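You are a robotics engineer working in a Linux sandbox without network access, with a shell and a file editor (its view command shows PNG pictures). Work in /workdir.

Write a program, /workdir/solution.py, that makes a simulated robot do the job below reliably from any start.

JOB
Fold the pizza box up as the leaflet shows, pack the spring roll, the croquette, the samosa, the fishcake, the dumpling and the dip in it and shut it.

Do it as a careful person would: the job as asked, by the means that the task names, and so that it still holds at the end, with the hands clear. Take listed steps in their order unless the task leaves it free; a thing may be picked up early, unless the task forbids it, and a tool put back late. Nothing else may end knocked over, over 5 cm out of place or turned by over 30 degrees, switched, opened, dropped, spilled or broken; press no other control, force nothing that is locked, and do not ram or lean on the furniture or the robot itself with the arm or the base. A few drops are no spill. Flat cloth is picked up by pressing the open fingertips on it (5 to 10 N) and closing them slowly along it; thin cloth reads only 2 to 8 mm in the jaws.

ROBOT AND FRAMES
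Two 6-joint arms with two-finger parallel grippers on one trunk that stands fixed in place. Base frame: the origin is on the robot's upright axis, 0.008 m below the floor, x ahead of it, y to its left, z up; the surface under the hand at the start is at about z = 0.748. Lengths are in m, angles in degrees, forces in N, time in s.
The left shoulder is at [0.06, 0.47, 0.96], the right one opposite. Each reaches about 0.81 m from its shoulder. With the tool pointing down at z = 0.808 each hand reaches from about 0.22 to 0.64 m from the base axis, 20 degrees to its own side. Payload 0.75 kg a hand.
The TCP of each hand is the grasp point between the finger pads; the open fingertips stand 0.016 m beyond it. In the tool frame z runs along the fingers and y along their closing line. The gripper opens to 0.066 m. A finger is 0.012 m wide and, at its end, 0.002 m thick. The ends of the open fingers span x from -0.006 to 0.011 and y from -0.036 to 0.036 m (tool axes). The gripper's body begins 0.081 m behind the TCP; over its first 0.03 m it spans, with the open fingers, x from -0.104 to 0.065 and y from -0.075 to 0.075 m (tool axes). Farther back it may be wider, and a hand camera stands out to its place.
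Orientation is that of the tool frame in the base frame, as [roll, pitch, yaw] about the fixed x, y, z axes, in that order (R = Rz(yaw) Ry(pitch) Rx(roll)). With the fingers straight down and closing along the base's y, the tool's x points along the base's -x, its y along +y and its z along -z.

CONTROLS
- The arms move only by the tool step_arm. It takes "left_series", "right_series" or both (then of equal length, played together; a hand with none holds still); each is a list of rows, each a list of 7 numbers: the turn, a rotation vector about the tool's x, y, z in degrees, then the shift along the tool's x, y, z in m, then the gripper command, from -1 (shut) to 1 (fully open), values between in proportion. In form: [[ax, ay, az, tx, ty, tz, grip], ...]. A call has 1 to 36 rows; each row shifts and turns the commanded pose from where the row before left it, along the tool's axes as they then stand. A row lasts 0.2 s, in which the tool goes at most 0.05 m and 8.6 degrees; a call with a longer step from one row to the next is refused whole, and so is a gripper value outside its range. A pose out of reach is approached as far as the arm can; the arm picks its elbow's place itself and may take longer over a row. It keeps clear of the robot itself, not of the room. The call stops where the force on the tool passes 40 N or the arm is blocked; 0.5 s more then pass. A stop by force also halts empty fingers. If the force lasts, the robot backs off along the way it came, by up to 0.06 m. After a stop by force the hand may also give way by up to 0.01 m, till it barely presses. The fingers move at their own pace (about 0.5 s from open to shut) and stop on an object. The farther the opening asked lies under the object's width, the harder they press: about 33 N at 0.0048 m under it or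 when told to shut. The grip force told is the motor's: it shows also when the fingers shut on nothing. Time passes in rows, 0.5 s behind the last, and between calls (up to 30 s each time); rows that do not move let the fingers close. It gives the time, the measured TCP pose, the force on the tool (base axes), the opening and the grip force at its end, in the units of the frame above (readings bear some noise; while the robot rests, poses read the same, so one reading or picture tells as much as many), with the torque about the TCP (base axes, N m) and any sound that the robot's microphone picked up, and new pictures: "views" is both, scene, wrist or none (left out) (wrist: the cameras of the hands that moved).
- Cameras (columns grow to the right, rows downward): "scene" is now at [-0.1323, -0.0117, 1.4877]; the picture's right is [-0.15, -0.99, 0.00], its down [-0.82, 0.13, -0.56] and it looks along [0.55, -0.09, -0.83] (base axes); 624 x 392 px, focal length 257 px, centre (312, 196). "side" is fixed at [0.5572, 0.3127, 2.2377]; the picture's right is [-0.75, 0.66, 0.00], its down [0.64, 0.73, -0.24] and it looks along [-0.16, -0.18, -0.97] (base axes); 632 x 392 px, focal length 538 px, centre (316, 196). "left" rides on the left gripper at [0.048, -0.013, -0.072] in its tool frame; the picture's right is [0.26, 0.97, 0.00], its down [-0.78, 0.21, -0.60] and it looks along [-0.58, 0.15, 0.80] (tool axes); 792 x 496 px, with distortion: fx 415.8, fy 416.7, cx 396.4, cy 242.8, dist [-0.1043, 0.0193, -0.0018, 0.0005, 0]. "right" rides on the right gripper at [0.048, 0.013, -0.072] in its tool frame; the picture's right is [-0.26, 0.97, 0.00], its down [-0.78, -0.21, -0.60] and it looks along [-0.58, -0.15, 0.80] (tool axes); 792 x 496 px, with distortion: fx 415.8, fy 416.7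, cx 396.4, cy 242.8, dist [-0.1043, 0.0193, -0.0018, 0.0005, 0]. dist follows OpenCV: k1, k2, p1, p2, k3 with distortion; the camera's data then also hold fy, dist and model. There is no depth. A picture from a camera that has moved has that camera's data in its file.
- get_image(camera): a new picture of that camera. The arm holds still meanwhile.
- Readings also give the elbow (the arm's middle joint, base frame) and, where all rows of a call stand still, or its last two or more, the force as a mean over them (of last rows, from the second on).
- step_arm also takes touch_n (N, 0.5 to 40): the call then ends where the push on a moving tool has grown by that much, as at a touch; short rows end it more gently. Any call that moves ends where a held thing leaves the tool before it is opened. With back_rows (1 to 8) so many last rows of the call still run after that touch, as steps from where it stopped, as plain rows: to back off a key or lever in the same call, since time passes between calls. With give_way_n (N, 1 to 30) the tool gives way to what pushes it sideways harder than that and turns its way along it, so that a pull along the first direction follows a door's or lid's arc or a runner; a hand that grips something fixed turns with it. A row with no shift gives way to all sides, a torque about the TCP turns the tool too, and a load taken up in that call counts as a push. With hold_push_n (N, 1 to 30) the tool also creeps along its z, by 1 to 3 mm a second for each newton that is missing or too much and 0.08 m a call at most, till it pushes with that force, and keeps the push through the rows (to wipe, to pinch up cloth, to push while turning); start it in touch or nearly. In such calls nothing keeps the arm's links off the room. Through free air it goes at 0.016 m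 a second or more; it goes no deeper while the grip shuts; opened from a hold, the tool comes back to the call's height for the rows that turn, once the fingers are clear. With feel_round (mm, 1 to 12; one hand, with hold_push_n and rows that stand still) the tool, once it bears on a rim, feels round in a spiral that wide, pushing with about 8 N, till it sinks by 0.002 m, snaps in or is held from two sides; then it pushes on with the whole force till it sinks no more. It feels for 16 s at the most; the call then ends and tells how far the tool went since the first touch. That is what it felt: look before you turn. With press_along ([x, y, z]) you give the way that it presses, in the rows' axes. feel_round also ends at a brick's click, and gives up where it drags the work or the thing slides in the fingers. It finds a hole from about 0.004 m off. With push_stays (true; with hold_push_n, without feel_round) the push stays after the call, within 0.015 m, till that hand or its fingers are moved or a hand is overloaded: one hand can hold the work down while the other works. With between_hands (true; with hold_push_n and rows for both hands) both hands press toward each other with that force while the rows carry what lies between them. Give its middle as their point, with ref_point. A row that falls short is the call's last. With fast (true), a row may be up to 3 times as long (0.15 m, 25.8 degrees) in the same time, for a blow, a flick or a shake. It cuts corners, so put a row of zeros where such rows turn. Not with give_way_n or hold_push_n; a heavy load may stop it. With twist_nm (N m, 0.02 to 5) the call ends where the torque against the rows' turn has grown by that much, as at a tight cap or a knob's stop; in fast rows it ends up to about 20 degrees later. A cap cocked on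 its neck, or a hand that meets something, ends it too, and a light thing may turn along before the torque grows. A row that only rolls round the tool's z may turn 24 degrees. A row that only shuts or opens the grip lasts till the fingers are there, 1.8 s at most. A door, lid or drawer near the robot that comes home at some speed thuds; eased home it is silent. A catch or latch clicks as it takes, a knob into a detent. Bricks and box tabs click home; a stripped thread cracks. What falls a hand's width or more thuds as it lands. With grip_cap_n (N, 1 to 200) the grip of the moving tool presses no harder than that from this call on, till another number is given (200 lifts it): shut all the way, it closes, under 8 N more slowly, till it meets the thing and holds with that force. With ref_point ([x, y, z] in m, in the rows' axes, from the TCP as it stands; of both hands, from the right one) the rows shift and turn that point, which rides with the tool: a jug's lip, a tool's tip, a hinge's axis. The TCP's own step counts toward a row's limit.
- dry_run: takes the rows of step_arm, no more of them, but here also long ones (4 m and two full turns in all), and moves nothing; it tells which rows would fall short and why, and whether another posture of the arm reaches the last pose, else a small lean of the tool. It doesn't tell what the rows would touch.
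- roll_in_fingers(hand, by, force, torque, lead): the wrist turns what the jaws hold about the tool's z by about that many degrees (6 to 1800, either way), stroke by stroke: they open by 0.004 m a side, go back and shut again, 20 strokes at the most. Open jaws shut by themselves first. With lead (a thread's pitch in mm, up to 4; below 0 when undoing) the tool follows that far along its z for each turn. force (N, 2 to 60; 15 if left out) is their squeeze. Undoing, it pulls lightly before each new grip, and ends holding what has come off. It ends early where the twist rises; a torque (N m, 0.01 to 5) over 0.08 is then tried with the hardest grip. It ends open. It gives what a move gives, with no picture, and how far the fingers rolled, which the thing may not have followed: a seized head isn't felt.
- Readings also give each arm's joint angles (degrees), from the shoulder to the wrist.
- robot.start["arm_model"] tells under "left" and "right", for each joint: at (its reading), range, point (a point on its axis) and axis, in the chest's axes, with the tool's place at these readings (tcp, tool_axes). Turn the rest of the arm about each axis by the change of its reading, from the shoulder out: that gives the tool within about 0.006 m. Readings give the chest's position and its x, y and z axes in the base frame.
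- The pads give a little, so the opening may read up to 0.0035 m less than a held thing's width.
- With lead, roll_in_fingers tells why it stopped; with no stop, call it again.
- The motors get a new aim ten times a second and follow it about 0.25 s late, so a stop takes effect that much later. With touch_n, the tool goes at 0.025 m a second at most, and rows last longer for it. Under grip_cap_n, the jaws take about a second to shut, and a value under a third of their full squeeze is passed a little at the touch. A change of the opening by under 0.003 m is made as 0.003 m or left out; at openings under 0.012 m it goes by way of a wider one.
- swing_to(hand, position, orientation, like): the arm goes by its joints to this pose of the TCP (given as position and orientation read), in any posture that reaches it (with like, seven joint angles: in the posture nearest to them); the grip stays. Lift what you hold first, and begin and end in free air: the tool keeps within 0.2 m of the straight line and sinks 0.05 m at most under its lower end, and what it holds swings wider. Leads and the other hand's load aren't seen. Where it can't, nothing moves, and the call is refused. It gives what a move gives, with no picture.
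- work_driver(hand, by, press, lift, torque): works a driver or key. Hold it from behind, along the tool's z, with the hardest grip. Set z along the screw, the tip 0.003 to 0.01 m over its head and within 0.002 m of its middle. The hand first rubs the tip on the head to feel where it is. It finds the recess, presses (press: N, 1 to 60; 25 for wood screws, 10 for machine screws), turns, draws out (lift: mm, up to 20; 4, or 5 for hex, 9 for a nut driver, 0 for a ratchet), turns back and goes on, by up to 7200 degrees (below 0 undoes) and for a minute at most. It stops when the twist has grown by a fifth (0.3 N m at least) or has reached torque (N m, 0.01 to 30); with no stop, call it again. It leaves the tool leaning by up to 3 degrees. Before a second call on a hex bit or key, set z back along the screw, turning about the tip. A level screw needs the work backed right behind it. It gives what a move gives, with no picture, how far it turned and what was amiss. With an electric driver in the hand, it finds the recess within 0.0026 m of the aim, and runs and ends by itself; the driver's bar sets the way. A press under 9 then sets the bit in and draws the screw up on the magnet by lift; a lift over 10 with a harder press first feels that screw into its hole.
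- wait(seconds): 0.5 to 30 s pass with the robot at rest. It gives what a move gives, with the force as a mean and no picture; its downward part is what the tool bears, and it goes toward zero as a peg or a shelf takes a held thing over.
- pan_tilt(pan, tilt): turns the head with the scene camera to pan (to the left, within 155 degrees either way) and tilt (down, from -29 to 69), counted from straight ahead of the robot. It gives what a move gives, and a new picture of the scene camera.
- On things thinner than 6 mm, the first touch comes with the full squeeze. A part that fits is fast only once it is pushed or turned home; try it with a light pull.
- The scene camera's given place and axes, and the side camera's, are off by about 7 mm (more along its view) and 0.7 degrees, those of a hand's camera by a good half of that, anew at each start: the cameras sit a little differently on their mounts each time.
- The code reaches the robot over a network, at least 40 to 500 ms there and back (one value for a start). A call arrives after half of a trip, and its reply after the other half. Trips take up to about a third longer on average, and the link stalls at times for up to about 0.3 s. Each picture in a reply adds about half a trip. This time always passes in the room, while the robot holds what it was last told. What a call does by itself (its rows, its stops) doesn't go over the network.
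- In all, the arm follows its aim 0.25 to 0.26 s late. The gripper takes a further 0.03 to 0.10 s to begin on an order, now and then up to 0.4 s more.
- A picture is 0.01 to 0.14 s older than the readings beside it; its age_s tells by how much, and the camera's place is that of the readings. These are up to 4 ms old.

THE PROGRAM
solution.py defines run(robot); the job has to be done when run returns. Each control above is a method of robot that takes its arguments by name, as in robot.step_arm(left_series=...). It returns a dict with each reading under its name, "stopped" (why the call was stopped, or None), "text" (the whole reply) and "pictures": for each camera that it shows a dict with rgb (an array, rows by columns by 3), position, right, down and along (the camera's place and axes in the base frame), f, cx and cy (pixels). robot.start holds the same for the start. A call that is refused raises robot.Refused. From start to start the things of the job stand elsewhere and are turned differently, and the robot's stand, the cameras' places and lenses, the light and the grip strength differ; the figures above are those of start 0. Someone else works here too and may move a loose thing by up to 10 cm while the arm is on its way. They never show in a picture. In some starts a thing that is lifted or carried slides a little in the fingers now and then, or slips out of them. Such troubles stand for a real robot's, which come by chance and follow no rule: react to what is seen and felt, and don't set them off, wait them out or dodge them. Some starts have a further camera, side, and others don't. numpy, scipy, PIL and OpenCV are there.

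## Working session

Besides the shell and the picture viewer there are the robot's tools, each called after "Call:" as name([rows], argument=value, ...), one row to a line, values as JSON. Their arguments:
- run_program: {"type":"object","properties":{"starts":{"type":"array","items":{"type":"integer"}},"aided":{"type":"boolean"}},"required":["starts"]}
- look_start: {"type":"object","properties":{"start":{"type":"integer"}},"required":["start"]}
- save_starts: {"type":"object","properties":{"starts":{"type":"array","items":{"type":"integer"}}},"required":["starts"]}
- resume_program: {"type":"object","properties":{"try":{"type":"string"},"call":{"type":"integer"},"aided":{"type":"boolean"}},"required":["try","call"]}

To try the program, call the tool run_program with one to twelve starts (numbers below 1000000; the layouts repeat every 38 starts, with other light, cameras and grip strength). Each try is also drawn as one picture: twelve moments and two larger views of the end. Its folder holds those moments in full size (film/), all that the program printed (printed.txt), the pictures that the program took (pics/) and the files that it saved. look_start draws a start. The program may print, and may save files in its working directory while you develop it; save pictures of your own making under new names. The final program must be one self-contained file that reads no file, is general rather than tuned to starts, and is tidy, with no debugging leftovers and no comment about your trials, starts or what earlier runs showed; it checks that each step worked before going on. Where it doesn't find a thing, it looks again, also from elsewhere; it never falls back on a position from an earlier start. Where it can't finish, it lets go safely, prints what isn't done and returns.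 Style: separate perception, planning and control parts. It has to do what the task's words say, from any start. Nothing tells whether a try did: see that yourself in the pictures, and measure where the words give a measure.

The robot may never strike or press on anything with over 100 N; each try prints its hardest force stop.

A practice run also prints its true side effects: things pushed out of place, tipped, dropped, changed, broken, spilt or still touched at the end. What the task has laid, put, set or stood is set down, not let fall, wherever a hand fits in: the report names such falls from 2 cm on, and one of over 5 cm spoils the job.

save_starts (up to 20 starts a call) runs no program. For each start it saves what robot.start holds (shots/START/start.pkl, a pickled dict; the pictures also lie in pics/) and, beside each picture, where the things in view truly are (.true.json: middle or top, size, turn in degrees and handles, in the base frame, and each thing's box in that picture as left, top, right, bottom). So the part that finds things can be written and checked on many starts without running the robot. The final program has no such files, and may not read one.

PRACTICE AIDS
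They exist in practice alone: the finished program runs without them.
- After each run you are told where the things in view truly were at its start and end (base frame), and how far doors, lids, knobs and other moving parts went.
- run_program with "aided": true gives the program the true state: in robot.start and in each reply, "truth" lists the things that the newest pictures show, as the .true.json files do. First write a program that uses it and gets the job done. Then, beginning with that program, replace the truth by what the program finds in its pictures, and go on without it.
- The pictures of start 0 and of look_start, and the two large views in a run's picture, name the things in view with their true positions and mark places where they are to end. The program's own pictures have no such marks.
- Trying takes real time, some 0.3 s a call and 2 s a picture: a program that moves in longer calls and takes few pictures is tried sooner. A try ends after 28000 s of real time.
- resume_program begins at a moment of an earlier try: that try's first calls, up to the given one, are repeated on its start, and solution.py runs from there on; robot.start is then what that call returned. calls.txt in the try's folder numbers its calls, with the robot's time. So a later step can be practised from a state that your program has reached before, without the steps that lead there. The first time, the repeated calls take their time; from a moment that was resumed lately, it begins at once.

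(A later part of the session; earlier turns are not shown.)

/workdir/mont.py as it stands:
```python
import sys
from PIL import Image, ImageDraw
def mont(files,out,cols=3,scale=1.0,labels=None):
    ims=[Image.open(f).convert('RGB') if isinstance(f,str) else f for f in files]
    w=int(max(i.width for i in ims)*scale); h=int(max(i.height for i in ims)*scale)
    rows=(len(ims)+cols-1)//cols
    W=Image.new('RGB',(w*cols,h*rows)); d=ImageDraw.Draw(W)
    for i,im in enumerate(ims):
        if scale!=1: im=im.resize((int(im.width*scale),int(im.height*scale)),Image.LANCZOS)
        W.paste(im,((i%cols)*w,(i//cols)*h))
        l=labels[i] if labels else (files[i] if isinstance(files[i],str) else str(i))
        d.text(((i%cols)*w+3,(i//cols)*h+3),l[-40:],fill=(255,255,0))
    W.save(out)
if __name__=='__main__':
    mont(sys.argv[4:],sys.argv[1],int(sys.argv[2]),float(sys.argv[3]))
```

View /tmp/m.png

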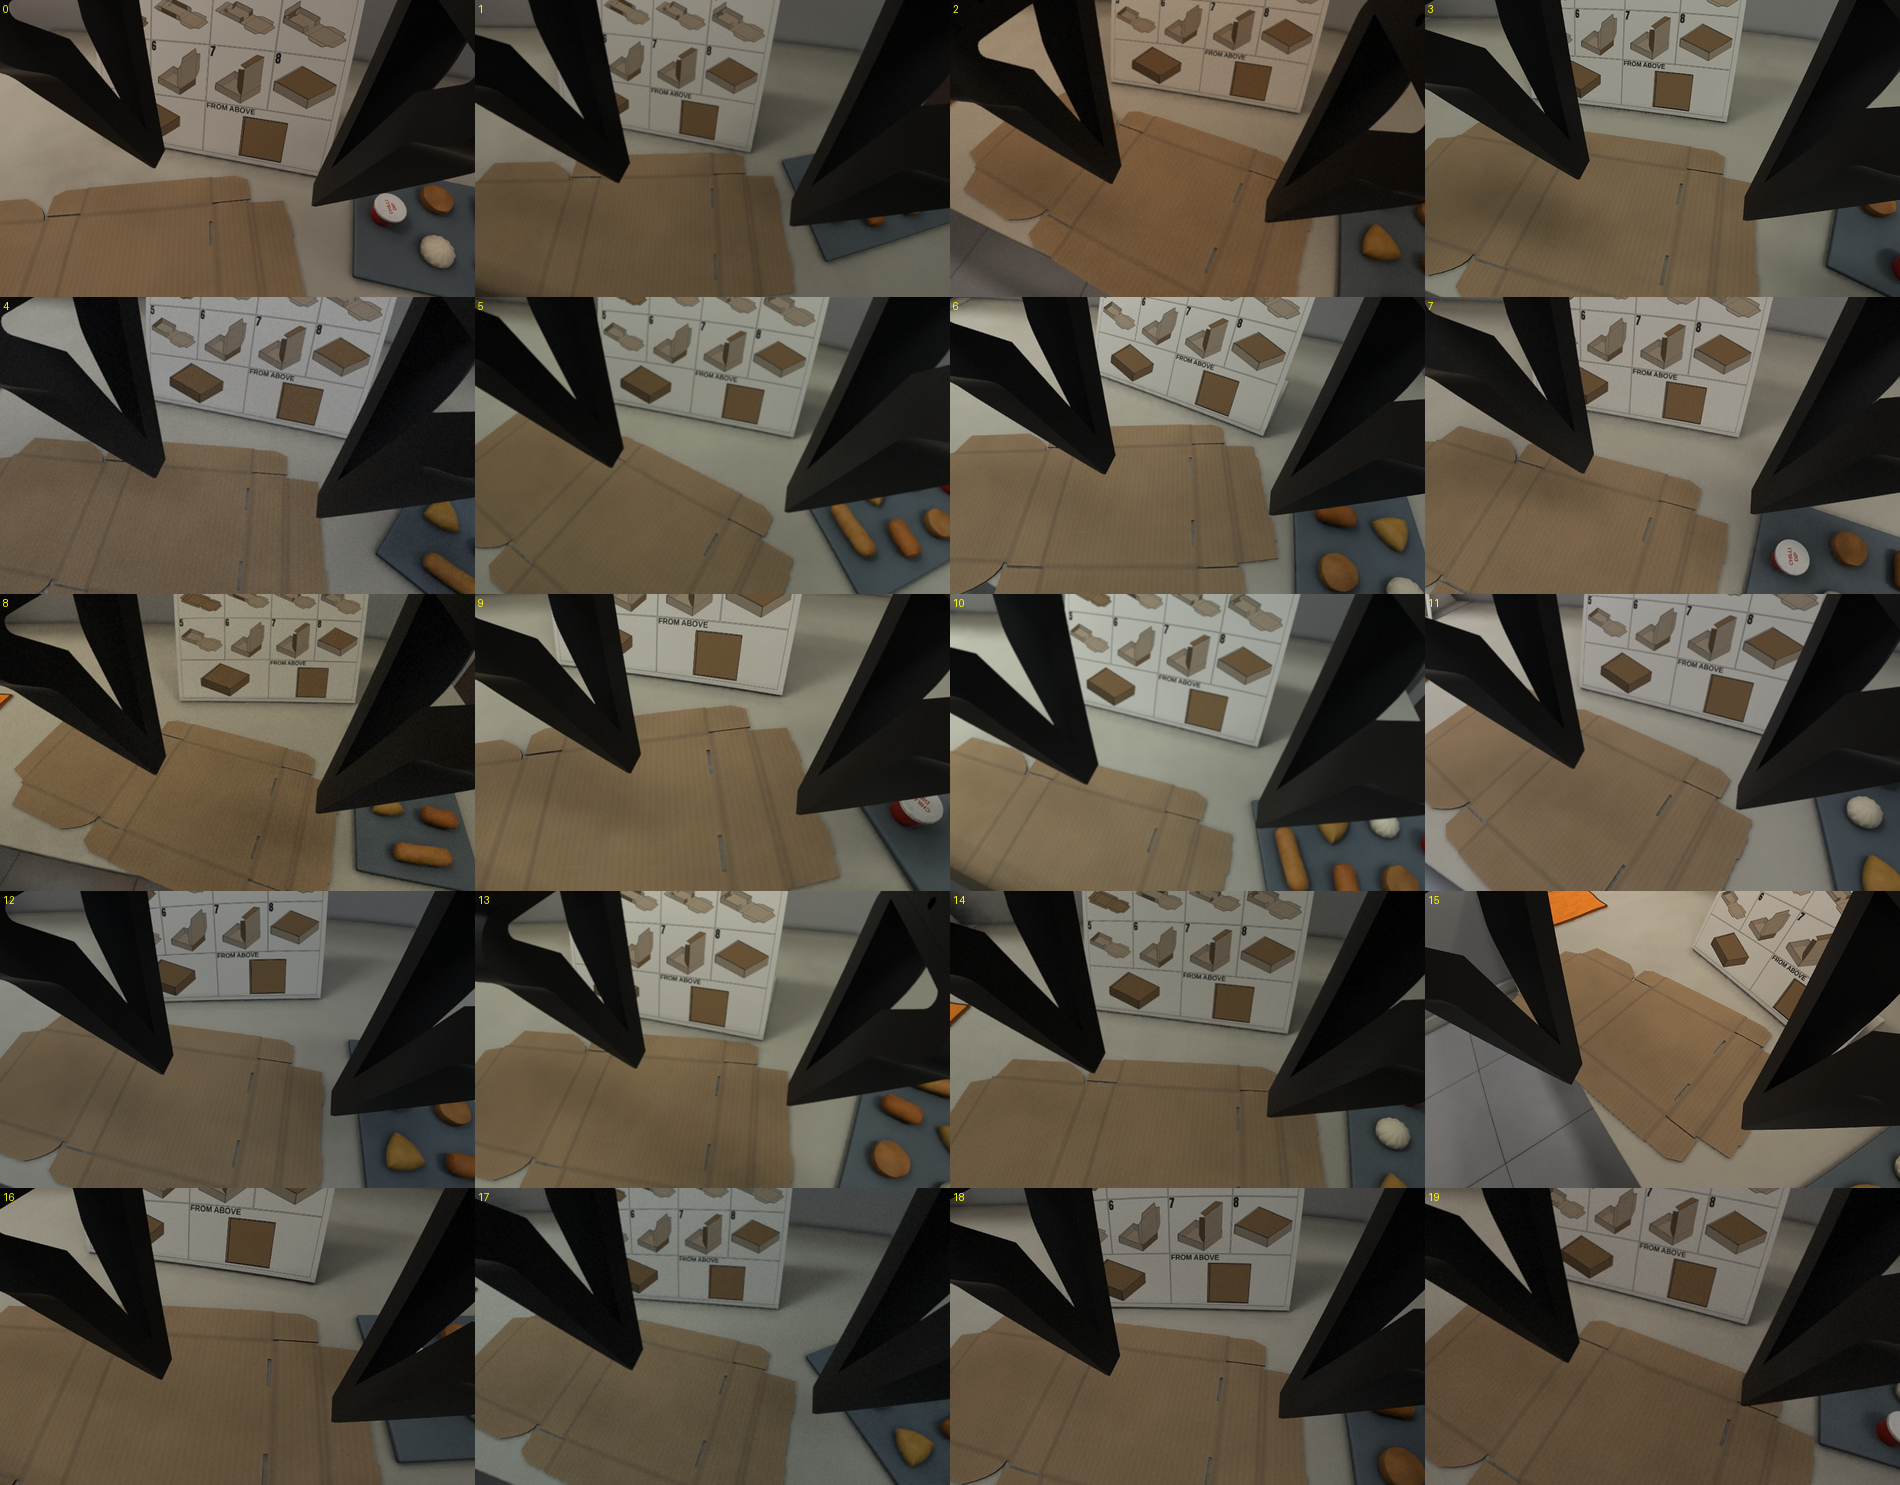

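```bash
mkdir -p /workdir/dev && cd /workdir/dev && cat > base0.py <<'E'
import numpy as np, cv2, pickle, json
from scipy.spatial.transform import Rotation as Rot
np.set_printoptions(precision=4,suppress=True,linewidth=200)
def unit(v):
    v=np.asarray(v,float); return v/np.linalg.norm(v)
def frame(z,x):
    z=unit(z); x=np.asarray(x,float); x=unit(x-z*(x@z)); return np.column_stack([x,np.cross(z,x),z])
def pose_of(r,h):
    return np.array(r[h+'_position'],float), Rot.from_euler('xyz',r[h+'_orientation'],degrees=True).as_matrix()
def rows_between(p0,R0,p1,R1,grip,step=0.04,turn=7.5):
    rv=Rot.from_matrix(R0.T@R1).as_rotvec()
    n=int(max(1,np.ceil(np.linalg.norm(p1-p0)/step),np.ceil(np.degrees(np.linalg.norm(rv))/turn)))
    rows=[];R=R0
    for i in range(n):
        rows.append([*map(float,np.degrees(rv/n)),*map(float,R.T@(p1-p0)/n),grip])
        R=R@Rot.from_rotvec(rv/n).as_matrix()
    return rows
E
cat > e1.py <<'E'
def run(robot):
    r=robot.start
    print([a for a in dir(robot) if not a.startswith('_')])
    cmd={h:pose_of(r,h) for h in('left','right')}
    def go(h,p,R,grip=1,views='none'):
        p=np.array(p,float)
        rows=rows_between(*cmd[h],p,R,grip)
        r=robot.step_arm(**{h+'_series':rows},views=views)
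        cmd[h]=(p,R)
        pm,Rm=pose_of(r,h)
        print(h,'goal',p,'err',pm-p,'rot err',Rot.from_matrix(Rm@R.T).as_rotvec(degrees=True),r['stopped'])
        print(r['text']); print([k for k in r])
        return r
    go('right',[0.3,-0.4,1.05],frame([0,0,-1],[-1,0,0]))
    go('left',[0.40,0.2,1.02],frame([0.5,0,-1],[-1,0,0]),views='both')
    go('left',[0.45,0.2,1.0],frame([0.7,0,-1],[-1,0,0]),views='wrist')
    go('left',[0.52,0.28,0.98],frame([0.7,0,-1],[-1,0,0]),views='wrist')
    go('left',[0.52,0.18,0.98],frame([0.7,0,-1],[-1,0,0]),views='wrist')
    go('left',[0.52,0.08,0.98],frame([0.7,0,-1],[-1,0,0]),views='both')
    go('left',[0.48,0.08,0.90],frame([0.7,0,-1],[-1,0,0]),views='wrist')
    go('left',[0.48,0.18,0.90],frame([0.7,0,-1],[-1,0,0]),views='wrist')
    go('left',[0.48,0.28,0.90],frame([0.7,0,-1],[-1,0,0]),views='wrist')
    r=robot.step_arm(left_series=[[0,0,0,0,0,0,1]]*2); print(r['text'])
    r=robot.step_arm(left_series=[[0,0,0,0,0,0,1]]*2); print(r['text'])
    r=robot.dry_run(left_series=[[0,0,0,0,0,0.6,1]]); print(r)
E
cat base0.py e1.py > ../solution.py
```

```text
(no output)
```

Call:
run_program(starts=[0], aided=true)

```text
start 0: the program ran to its end; ended at 16 s after 12 calls; force stops 0; side effects: none; picture: runs/003_start0/film.png
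truly, at the start (base frame, m): pizza box middle [0.317, 0.192, 0.75], turned 21.0 degrees; spring roll middle [0.489, -0.351, 0.77], turned 4.0 degrees; pizza box inside top [0.316, 0.194, 0.751], turned 21.0 degrees; croquette middle [0.529, -0.283, 0.771], turned -5.0 degrees; samosa middle [0.444, -0.268, 0.768], turned 10.0 degrees; fishcake middle [0.535, -0.203, 0.767], turned 0.0 degrees; dumpling middle [0.45, -0.188, 0.771], turned -8.0 degrees; dip middle [0.49, -0.118, 0.774], turned 15.0 degrees; pizza box front wall middle [0.365, 0.069, 0.75], turned to -0.0 degrees (shut 90.0, open 0.0); pizza box wall top middle [0.375, 0.042, 0.75], turned to -0.0 degrees (shut 90.0, open 0.0); pizza box inner wall middle [0.386, 0.016, 0.75], turned to 0.0 degrees (shut 90.0, open 0.0); pizza box left front ear middle [0.247, 0.023, 0.75], turned to -0.0 degrees (shut 90.0, open 0.0); pizza box right front ear middle [0.483, 0.115, 0.75], turned to -0.0 degrees (shut 90.0, open 0.0); pizza box left side middle [0.198, 0.146, 0.75], turned to 0.0 degrees (shut 90.0, open 0.0); pizza box right side middle [0.435, 0.239, 0.75], turned to 0.0 degrees (shut 90.0, open 0.0); chopping board middle [0.489, -0.233, 0.753], turned 0.0 degrees
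truly, at the end (base frame, m): pizza box middle [0.317, 0.192, 0.75], turned 21.0 degrees; spring roll middle [0.489, -0.351, 0.77], turned 4.0 degrees; pizza box inside top [0.316, 0.194, 0.751], turned 21.0 degrees; croquette middle [0.529, -0.283, 0.771], turned -5.0 degrees; samosa middle [0.444, -0.268, 0.768], turned 10.0 degrees; fishcake middle [0.535, -0.203, 0.767], turned 0.0 degrees; dumpling middle [0.45, -0.188, 0.771], turned -8.0 degrees; dip middle [0.49, -0.118, 0.774], turned 15.0 degrees; pizza box right side middle [0.435, 0.239, 0.75], turned to 0.0 degrees (shut 90.0, open 0.0); pizza box leaflet middle [0.632, 0.184, 0.881], turned -88.0 degrees; pizza box right back ear middle [0.387, 0.361, 0.75], turned to 0.0 degrees (shut 90.0, open 0.0); pizza box right front ear middle [0.483, 0.115, 0.75], turned to -0.0 degrees (shut 90.0, open 0.0); pizza box back wall middle [0.269, 0.315, 0.75], turned to -0.0 degrees (shut 90.0, open 0.0); pizza box front wall middle [0.365, 0.069, 0.75], turned to -0.0 degrees (shut 90.0, open 0.0); pizza box wall top middle [0.375, 0.042, 0.75], turned to -0.0 degrees (shut 90.0, open 0.0); pizza box right lid wing middle [0.33, 0.48, 0.75], turned to 0.0 degrees (shut 90.0, open 0.0)
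truly, parts that move: pizza box front wall turns from 90 (shut) to 0 (open) degrees: -0 at the start, -0 to -0 on the way, -0 at the end; pizza box wall top turns from 90 (shut) to 0 (open) degrees: -0 at the start, -0 to -0 on the way, -0 at the end; pizza box inner wall turns from 90 (shut) to 0 (open) degrees: 0 at the start, 0 to 0 on the way, 0 at the end; pizza box left front ear turns from 90 (shut) to 0 (open) degrees: -0 at the start, -0 to -0 on the way, -0 at the end; pizza box right front ear turns from 90 (shut) to 0 (open) degrees: -0 at the start, -0 to -0 on the way, -0 at the end; pizza box left side turns from 90 (shut) to 0 (open) degrees: 0 at the start, 0 to 0 on the way, 0 at the end; pizza box right side turns from 90 (shut) to 0 (open) degrees: 0 at the start, 0 to 0 on the way, 0 at the end; pizza box right back ear turns from 90 (shut) to 0 (open) degrees: 0 at the start, 0 to 0 on the way, 0 at the end
[0.748, 0.751]}, {'name': 'spring roll', 'centre': [0.489, -0.351, 0.77], 'size': [0.085, 0.027, 0.024], 'yaw': 4.0, 'tilt': 0, 'foot_top_z': [0.758, 0.782]}, {'name': 'pizza box inside', 'top': [0.316, 0.194, 0.751], 'size': [0.176, 0.176], 'yaw': 21.0}, {'name': 'croquette', 'centre': [0.529, -0.283, 0.771], 'size': [0.056, 0.029, 0.026], 'yaw': -5.0, 'tilt': 0, 'foot_top_z': [0.758, 0.784]}, {'name': 'samosa', 'centre': [0.444, -0.268, 0.768], 'size': [0.052, 0.051, 0.02], 'yaw': 10.0, 'tilt': 0, 'foot_top_z': [0.758, 0.779]}, {'name': 'fishcake', 'centre': [0.535, -0.203, 0.767], 'size': [0.048, 0.047, 0.018], 'yaw': 0.0, 'tilt': 0, 'foot_top_z': [0.758, 0.776]}, {'name': 'dumpling', 'centre': [0.45, -0.188, 0.771], 'size': [0.044, 0.044, 0.026], 'yaw': -8.0, 'tilt': 0, 'foot_top_z': [0.758, 0.784]}, {'name': 'dip', 'centre': [0.49, -0.118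, 0.774], 'size': [0.044, 0.044, 0.031], 'yaw': 15.0, 'tilt': 0, 'foot_top_z': [0.758, 0.789]}, {'name': 'pizza box right side', 'centre': [0.435, 0.239, 0.75], 'moves': 'turns', 'axis': [0.36, -0.93, 0.0], 'pivot': [0.411, 0.229, 0.75], 'now': 0.0, 'shut_open': [90.0, 0.0]}, {'name': 'pizza box leaflet', 'centre': [0.632, 0.184, 0.881], 'size': [0.42, 0.193, 0.265], 'yaw': -88.0, 'tilt': 0, 'foot_top_z': [0.748, 1.013]}, {'name': 'pizza box right back ear', 'centre': [0.387, 0.361, 0.75], 'handles': [[0.375, 0.38, 0.75]], 'moves': 'turns', 'axis': [0.93, 0.36, 0.0], 'pivot': [0.398, 0.335, 0.75], 'now': 0.0, 'shut_open': [90.0, 0.0]}, {'name': 'pizza box right front ear', 'centre': [0.483, 0.115, 0.75], 'handles': [[0.488, 0.092, 0.75]], 'moves': 'turns', 'axis': [-0.93, -0.36, 0.0], 'pivot': [0.473, 0.143, 0.75], 'now': -0.0, 'shut_open': [90.0, 0.0]}, {'name': 'pizza box back wall', 'centre': [0.269, 0.315, 0.75], 'moves': 'turns', 'axis': [0.93, 0.36, 0.0], 'pivot': [0.278, 0.292, 0.75], 'now': -0.0, 'shut_open': [90.0, 0.0]}, {'name': 'pizza box front wall', 'centre': [0.365, 0.069, 0.75], 'moves': 'turns', 'axis': [-0.93, -0.36, 0.0], 'pivot': [0.355, 0.093, 0.75], 'now': -0.0, 'shut_open': [90.0, 0.0]}, {'name': 'pizza box wall top', 'centre': [0.375, 0.042, 0.75], 'moves': 'turns', 'axis': [-0.93, -0.36, 0.0], 'pivot': [0.374, 0.045, 0.75], 'now': -0.0, 'shut_open': [90.0, 0.0]}, {'name': 'pizza box right lid wing', 'centre': [0.33, 0.48, 0.75], 'handles': [[0.34, 0.496, 0.75]], 'moves': 'turns', 'axis': [0.36, -0.93, 0.0], 'pivot': [0.313, 0.469, 0.75], 'now': 0.0, 'shut_open': [90.0, 0.0]}], 'pictures': {}}
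```

```bash
cd /workdir/runs/003_start0; ls -R . | head -60; cat calls.txt; cut -c1-400 printed.txt | head -60; grep goal printed.txt; tail -45 printed.txt | cut -c1-900
```

```text
.:
calls.txt
film
film.png
pics
printed.txt
solution.py

./film:
00_0s.png
01_0s.png
02_3s.png
03_3s.png
04_3s.png
05_9s.png
06_9s.png
07_14s.png
08_14s.png
09_14s.png
10_16s.png
11_16s.png

./pics:
000_left.json
000_left.png
000_right.json
000_right.png
000_scene.json
000_scene.png
000_side.json
000_side.png
002_left.json
002_left.png
002_scene.json
002_scene.png
003_left.json
003_left.png
004_left.json
004_left.png
005_left.json
005_left.png
006_left.json
006_left.png
006_scene.json
006_scene.png
007_left.json
007_left.png
008_left.json
008_left.png
009_left.json
009_left.png
1 1.6 s step_arm
2 3.2 s step_arm
3 4.5 s step_arm
4 5.9 s step_arm
5 7.3 s step_arm
6 8.7 s step_arm
7 10.2 s step_arm
8 11.6 s step_arm
9 13.0 s step_arm
10 14.2 s step_arm
11 15.3 s step_arm
12 15.5 s dry_run
['Refused', 'start']
right goal [ 0.3  -0.4   1.05] err [ 0.0027 -0.0006  0.0004] rot err [ 0.3001  0.0997 -0.1003] None
clock: 1.6
left_position: [0.3463, 0.0662, 1.0279]
left_orientation: [178.8, -0.8, 179.7]
left_wrist_force: [2.0, -2.2, 1.6]
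left_moment: [0.01, 0.03, -0.01]
left_finger_gap: 0.066
left_finger_force: 0.1
left_joint angles: [54.6, 30.2, 0.0, 52.4, 0.0, 98.8, 54.3]
left_elbow: [0.1769, 0.3052, 1.1889]
right_position: [0.3027, -0.4006, 1.0504]
right_orientation: [179.7, -0.1, 179.9]
right_wrist_force: [4.1, 1.9, 1.6]
right_moment: [-0.02, -0.07, -0.05]
right_finger_gap: 0.066
right_finger_force: 0.0
right_joint angles: [15.7, -20.1, 0.0, 112.4, 0.4, 87.8, 15.7]
right_elbow: [0.0148, -0.483, 1.2621]
right joints allow a turn about the tool's z of: [160.0, -190.0]
chest position: [-0.0, -0.0001, 0.9599]
chest axes: [[1.0, 0.0, 0.0], [0.0, 1.0, 0.0], [0.0, 0.0, 1.0]]
head pan, tilt: [-8.8, 56.0]
['stopped', 'text', 'clock', 'left_position', 'left_orientation', 'left_wrist_force', 'left_moment', 'left_finger_gap', 'left_finger_force', 'left_joint angles', 'left_elbow', 'right_position', 'right_orientation', 'right_wrist_force', 'right_moment', 'right_finger_gap', 'right_finger_force', 'right_joint angles', 'right_elbow', "right joints allow a turn about the tool's z of", 'chest position', 
left goal [0.4  0.2  1.02] err [-0.0014 -0.0033 -0.0017] rot err [-0.0898  0.8651 -0.044 ] None
clock: 3.2
left_position: [0.3986, 0.1967, 1.0183]
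left_orientation: [-179.9, 25.7, -180.0]
left_wrist_force: [3.3, -4.4, 1.2]
left_moment: [-0.01, 0.08, -0.04]
left_finger_gap: 0.066
left_finger_force: 0.0
left_joint angles: [47.3, 3.4, 0.0, 97.7, -20.9, 62.4, 54.3]
left_elbow: [0.1121, 0.4129, 1.256]
right_position: [0.302, -0.4006, 1.0501]
right_orientation: [179.6, -0.2, 180.0]
right_wrist_force: [3.4, 1.9, 2.2]
right_moment: [-0.05, 0.01, -0.11]
right_finger_gap: 0.066
right_finger_force: 0.2
right_joint angles: [15.7, -20.2, 0.0, 112.5, 0.4, 87.8, 15.6]
right_elbow: [0.014, -0.4831, 1.2621]
left joints allow a turn about the tool's z of: [230.0, -120.0]
chest position: [-0.0, -0.0001, 0.9599]
chest axes: [[1.0, 0.0, 0.0], [0.0, 1.0, 0.0], [0.0, 0.0, 1.0]]
head pan, tilt: [-8.8, 56.0]
['stopped', 'text', 'clock', 'left_position', 'left_orientation', 'left_wrist_force', 'left_moment', 'left_finger_gap', 'left_finger_force', 'left_joint angles', 'left_elbow', 'right_position', 'right_orientation', 'right_wrist_force', 'right_moment', 'right_finger_gap', 'right_finger_force', 'right_joint angles', 'right_elbow', "left joints allow a turn about the tool's z of", 'chest position', '
left goal [0.45 0.2  1.  ] err [-0.001  -0.0018  0.0046] rot err [-0.6576  0.3909 -0.2565] None
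clock: 4.5
left_position: [0.449, 0.1982, 1.0046]
left_orientation: [-179.2, 34.6, -179.8]
left_wrist_force: [-0.1, -0.7, 1.8]
left_moment: [0.09, 0.1, 0.0]
left_finger_gap: 0.066
left_finger_force: 0.1
left_joint angles: [44.4, 7.2, 0.0, 98.5, -29.7, 51.5, 58.3]
left_elbow: [0.129, 0.4021, 1.2499]
right_position: [0.302, -0.4006, 1.0501]
right_orientation: [179.6, -0.2, 180.0]
right_wrist_force: [3.4, 1.0, 0.7]
right goal [ 0.3  -0.4   1.05] err [ 0.0027 -0.0006  0.0004] rot err [ 0.3001  0.0997 -0.1003] None
left goal [0.4  0.2  1.02] err [-0.0014 -0.0033 -0.0017] rot err [-0.0898  0.8651 -0.044 ] None
left goal [0.45 0.2  1.  ] err [-0.001  -0.0018  0.0046] rot err [-0.6576  0.3909 -0.2565] None
left goal [0.52 0.28 0.98] err [-0.0017  0.0006  0.0012] rot err [-0.7372 -0.0144  0.4838] None
left goal [0.52 0.18 0.98] err [-0.0023  0.0034 -0.0027] rot err [-0.2465  0.492  -0.171 ] None
left goal [0.52 0.08 0.98] err [-0.0015  0.0013 -0.0004] rot err [ 0.1653  0.3916 -0.1859] None
left goal [0.48 0.08 0.9 ] err [ 0.0016 -0.0021 -0.0049] rot err [0.1636 0.3923 0.3141] None
left goal [0.48 0.18 0.9 ] err [ 0.0004 -0.0004 -0.0059] rot err [-0.1681  0.591   0.5861] None
left goal [0.48 0.28 0.9 ] err [ 0.0001 -0.0006 -0.0017] rot err [-0.3317  0.49    0.472 ] None
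left_orientation: [-179.5, 34.5, -179.4]
left_wrist_force: [4.6, -4.4, -1.4]
left_mean force: [4.39, -3.7, -1.59]
left_moment: [0.06, 0.03, 0.05]
left_finger_gap: 0.066
left_finger_force: 0.0
left_joint angles: [31.8, 11.8, 0.0, 114.7, -38.3, 28.6, 62.3]
left_elbow: [0.1619, 0.407, 1.241]
right_position: [0.302, -0.4006, 1.0501]
right_orientation: [179.6, -0.2, 180.0]
right_wrist_force: [2.8, 2.0, 1.3]
right_mean force: [3.55, 1.83, 1.94]
right_moment: [-0.02, 0.02, -0.08]
right_finger_gap: 0.066
right_finger_force: 0.0
right_joint angles: [15.7, -20.2, 0.0, 112.5, 0.4, 87.8, 15.6]
right_elbow: [0.014, -0.4831, 1.2621]
left joints allow a turn about the tool's z of: [230.0, -110.0]
chest position: [-0.0, -0.0001, 0.9599]
chest axes: [[1.0, 0.0, 0.0], [0.0, 1.0, 0.0], [0.0, 0.0, 1.0]]
head pan, tilt: [-8.8, 56.0]
clock: 15.3
left_position: [0.4797, 0.2793, 0.8982]
left_orientation: [-179.5, 34.5, -179.4]
left_wrist_force: [4.7, -3.6, -2.7]
left_mean force: [4.8, -3.74, -1.89]
left_moment: [0.09, -0.01, 0.06]
left_finger_gap: 0.066
left_finger_force: 0.0
left_joint angles: [31.8, 11.8, 0.0, 114.7, -38.3, 28.6, 62.3]
left_elbow: [0.1619, 0.407, 1.241]
right_position: [0.302, -0.4006, 1.0501]
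right_orientation: [179.6, -0.2, 180.0]
right_wrist_force: [3.1, 2.2, 2.0]
right_mean force: [3.52, 1.93, 1.89]
right_moment: [-0.06, 0.0, -0.1]
right_finger_gap: 0.066
right_finger_force: 0.1
right_joint angles: [15.7, -20.2, 0.0, 112.5, 0.4, 87.8, 15.6]
right_elbow: [0.014, -0.4831, 1.2621]
left joints allow a turn about the tool's z of: [230.0, -110.0]
chest position: [-0.0, -0.0001, 0.9599]
chest axes: [[1.0, 0.0, 0.0], [0.0, 1.0, 0.0], [0.0, 0.0, 1.0]]
head pan, tilt: [-8.8, 56.0]
{'stopped': None, 'text': 'left hand would fall short: row 1 (row 1: joint 2 at its end (1 is at the shoulder); short by 0.282 m and 0.0 degrees; no clear posture reaches the last pose from here)', 'left hand would fall short': 'row 1 (row 1: joint 2 at its end (1 is at the shoulder); short by 0.282 m and 0.0 degrees; no clear posture reaches the last pose from here)', 'truth': [{'name': 'pizza box', 'centre': [0.317, 0.192, 0.75], 'size': [0.203, 0.213, 0.003], 'yaw': 21.0, 'tilt': 0, 'foot_top_z': [0.748, 0.751]}, {'name': 'spring roll', 'centre': [0.489, -0.351, 0.77], 'size': [0.085, 0.027, 0.024], 'yaw': 4.0, 'tilt': 0, 'foot_top_z': [0.758, 0.782]}, {'name': 'pizza box inside', 'top': [0.316, 0.194, 0.751], 'size': [0.176, 0.176], 'yaw': 21.0}, {'name': 'croquette', 'centre': [0.529, -0.283, 0.771], 'size': [0.056, 0.029, 0.026], 'yaw': -5.0, 'tilt': 0, 'foot_top_z': [0.758, 0.784]
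```

View /workdir/runs/003_start0/film.png

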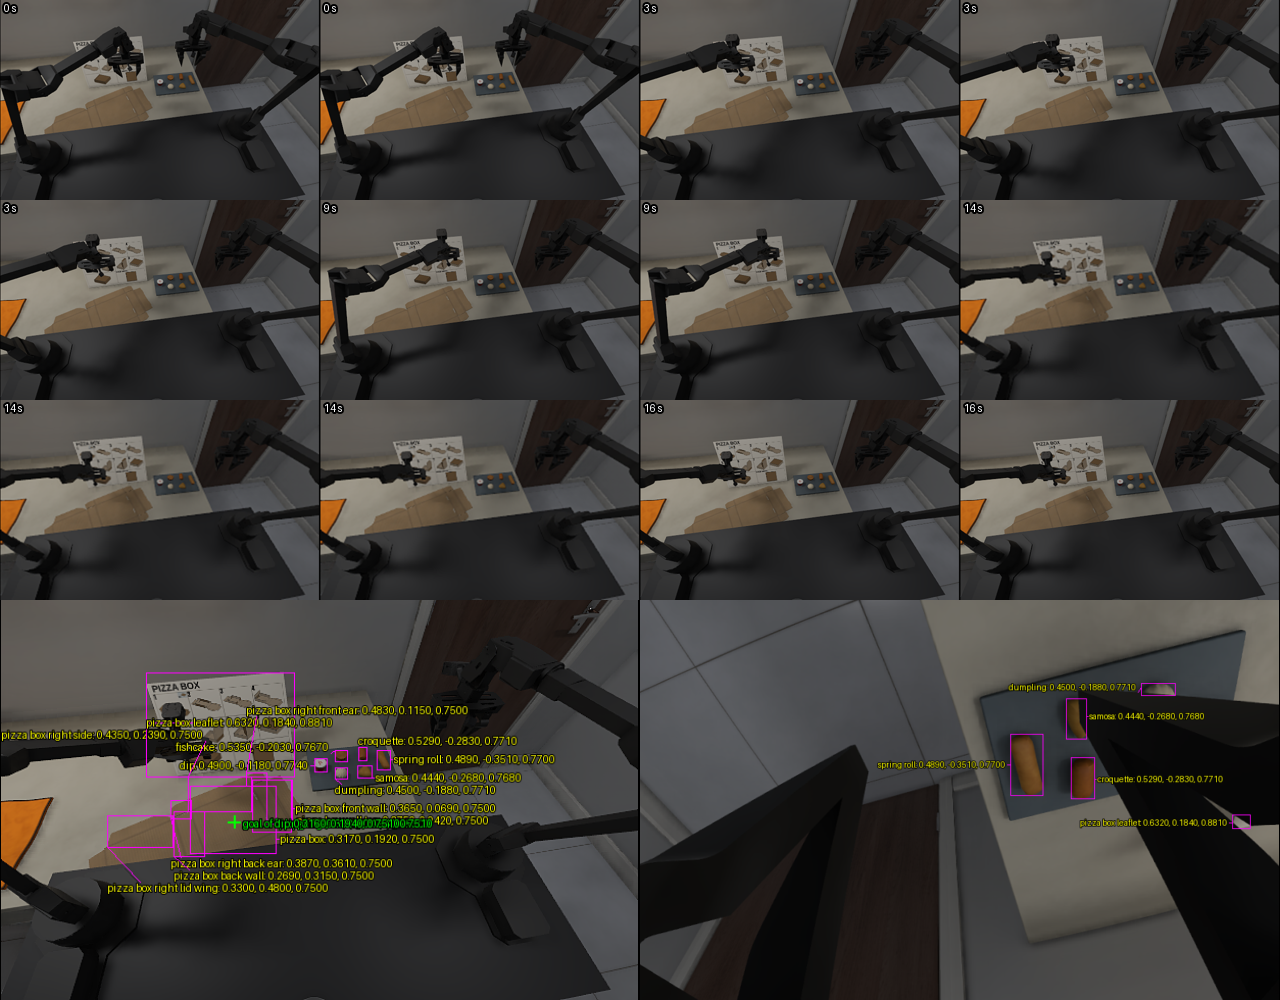

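```bash
cd /workdir; python3 - <<'E'
from PIL import Image, ImageEnhance
from mont import mont
mont([ImageEnhance.Brightness(Image.open(f'runs/003_start0/pics/00{s}_left.png').rotate(180)).enhance(1.5) for s in (3,4,5,6,7,8)],'/tmp/m.png',2,1.25)
E
```

```text
(no output)
```

View /tmp/m.png

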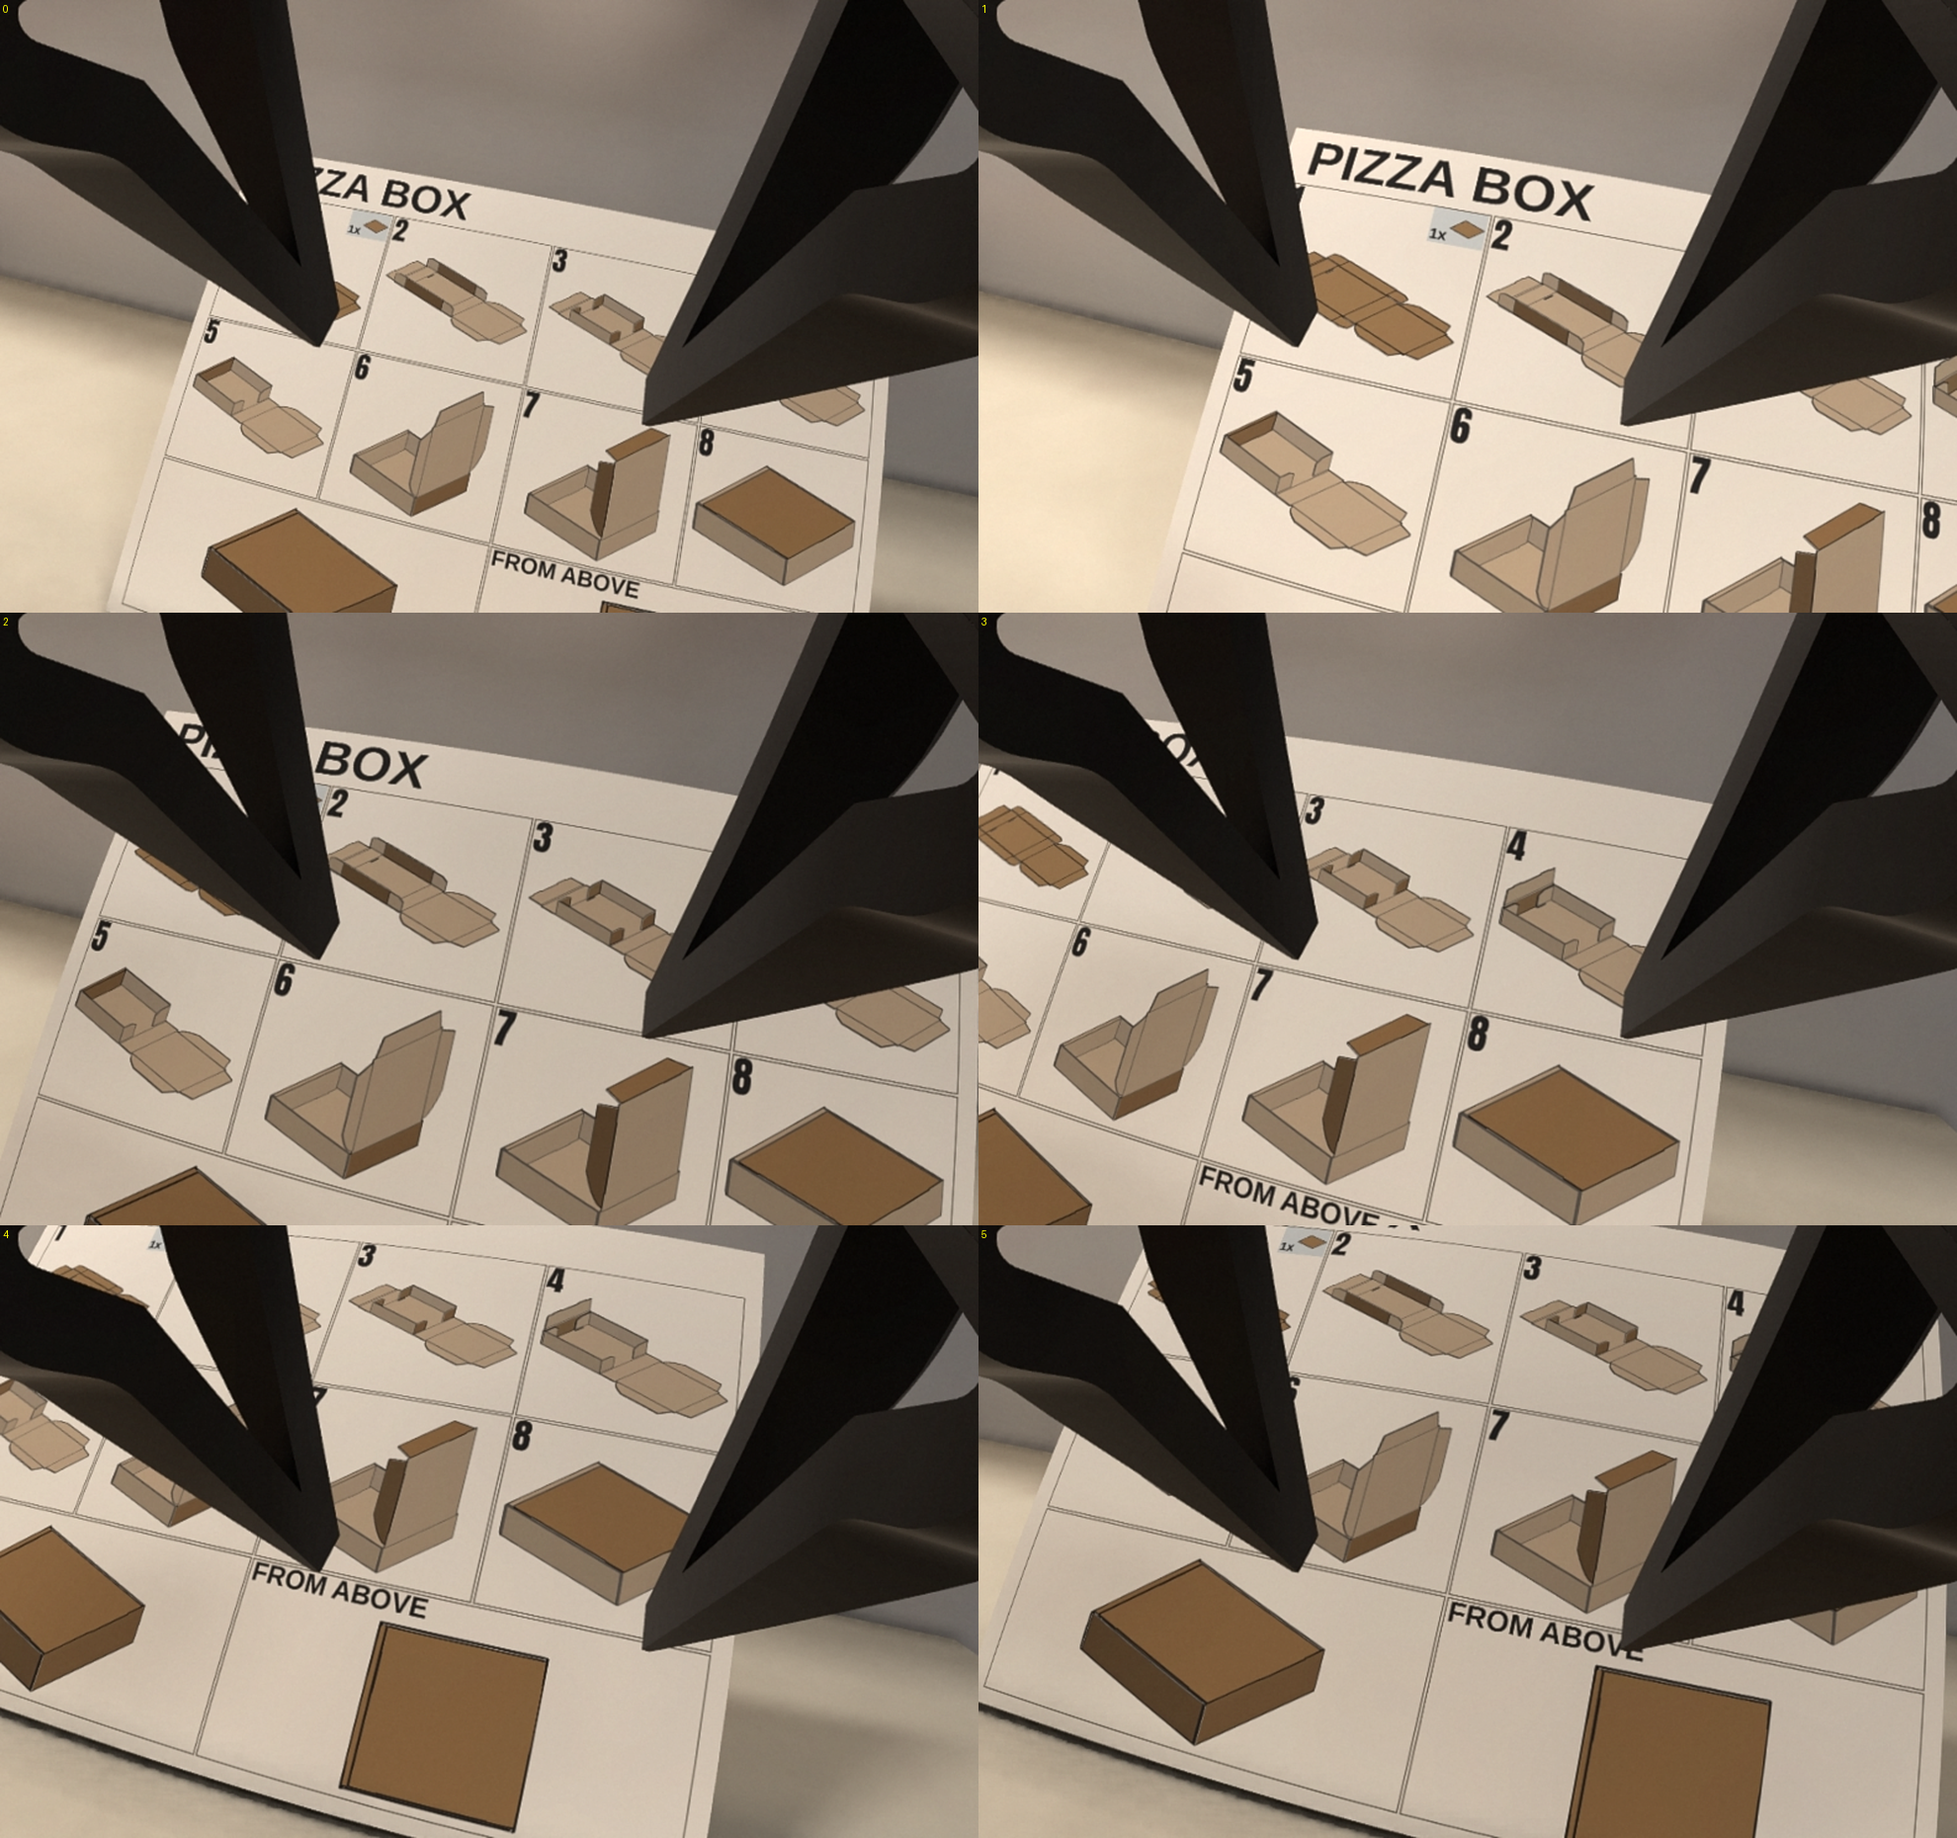

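```bash
cd /workdir; python3 -c "
import pkgutil; print([m.name for m in pkgutil.iter_modules() if 'site-packages' in str(m.module_finder)])"; which gcc cc g++ clang; cat > dev/geo.py <<'E'
import json,pickle,glob,numpy as np
from scipy.spatial.transform import Rotation as Rot
np.set_printoptions(precision=4,suppress=True,linewidth=200)
acc={}
for s in range(40):
    th={}
    for f in glob.glob(f'shots/{s}/pics/*.true.json'):
        for t in json.load(open(f))['things']: th[t['name']]=t
    l=np.array(th['pizza box left side']['centre']); r=np.array(th['pizza box right side']['centre']); iw=np.array(th['pizza box inner wall']['centre'])
    c=np.array(th['pizza box']['centre'])
    a=np.arctan2(*(r-l)[[1,0]]); a2=np.arctan2(*(c-iw)[[1,0]])-np.pi/2; a=(a+a2)/2
    R=Rot.from_euler('z',a).as_matrix()
    for n,t in th.items():
        if n.startswith('pizza'):
            for k in('centre','pivot','top'):
                if k in t: acc.setdefault((n,k),[]).append(R.T@(np.array(t[k])-c))
            if 'handles' in t: acc.setdefault((n,'h'),[]).append(R.T@(np.array(t['handles'][0])-c))
        elif 'chopping board' in th:
            b=th['chopping board']; Rb=Rot.from_euler('z',b['yaw'],degrees=True).as_matrix()
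            acc.setdefault((n,'b'),[]).append([*(Rb.T@(np.array(t['centre'])-b['centre'])),(t['yaw']-b['yaw']+180)%360-180,*t['size']])
for k,v in acc.items(): print(k,np.mean(v,0),np.std(v,0))
for h in('left','right'):
    Z=[]
    for s in range(40):
        st=pickle.load(open(f'shots/{s}/start.pkl','rb'))
        m=st['arm_model'][h]
        P=np.array(m['point']+[m['tcp']]);A=np.array(m['axis']+m['tool_axes'])
        for j in range(7):
            if j==2: continue
            R=Rot.from_rotvec(-np.radians(m['at'][j])*A[j]/np.linalg.norm(A[j])).as_matrix()
            P[j+1:]=(P[j+1:]-P[j])@R.T+P[j]; A[j+1:]=A[j+1:]@R.T
        Z.append(np.vstack([P,A]))
    print(h); print(np.hstack([np.mean(Z,0),np.std(Z,0)]))
    C=[]
    for s in range(40):
        st=pickle.load(open(f'shots/{s}/start.pkl','rb'))
        p=np.array(st[h+'_position']);R=Rot.from_euler('xyz',st[h+'_orientation'],degrees=True).as_matrix()
        c=st['pictures'][h]
        C.append([*(R.T@(c['position']-p)),*(R.T@c['right']),*(R.T@c['down']),*(R.T@c['along']),c['f'],c['fy'],c['cx'],c['cy'],*c['dist']])
    print(np.mean(C,0));print(np.std(C,0))
E
python3 dev/geo.py
```

```text
['OpenGL', 'PIL', 'absl', 'etils', 'fsspec', 'glfw', 'importlib_resources', 'mujoco', 'numpy', 'scipy', 'typing_extensions', 'zipp']which: no gcc in (/usr/local/sbin:/usr/local/bin:/usr/sbin:/usr/bin:/sbin:/bin)
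which: no cc in (/usr/local/sbin:/usr/local/bin:/usr/sbin:/usr/bin:/sbin:/bin)
which: no g++ in (/usr/local/sbin:/usr/local/bin:/usr/sbin:/usr/bin:/sbin:/bin)
which: no clang in (/usr/local/sbin:/usr/local/bin:/usr/sbin:/usr/bin:/sbin:/bin)
Traceback (most recent call last):
  File "/workdir/dev/geo.py", line 9, in <module>
    l=np.array(th['pizza box left side']['centre']); r=np.array(th['pizza box right side']['centre']); iw=np.array(th['pizza box inner wall']['centre'])
                                                                ~~^^^^^^^^^^^^^^^^^^^^^^^^
KeyError: 'pizza box right side'
```

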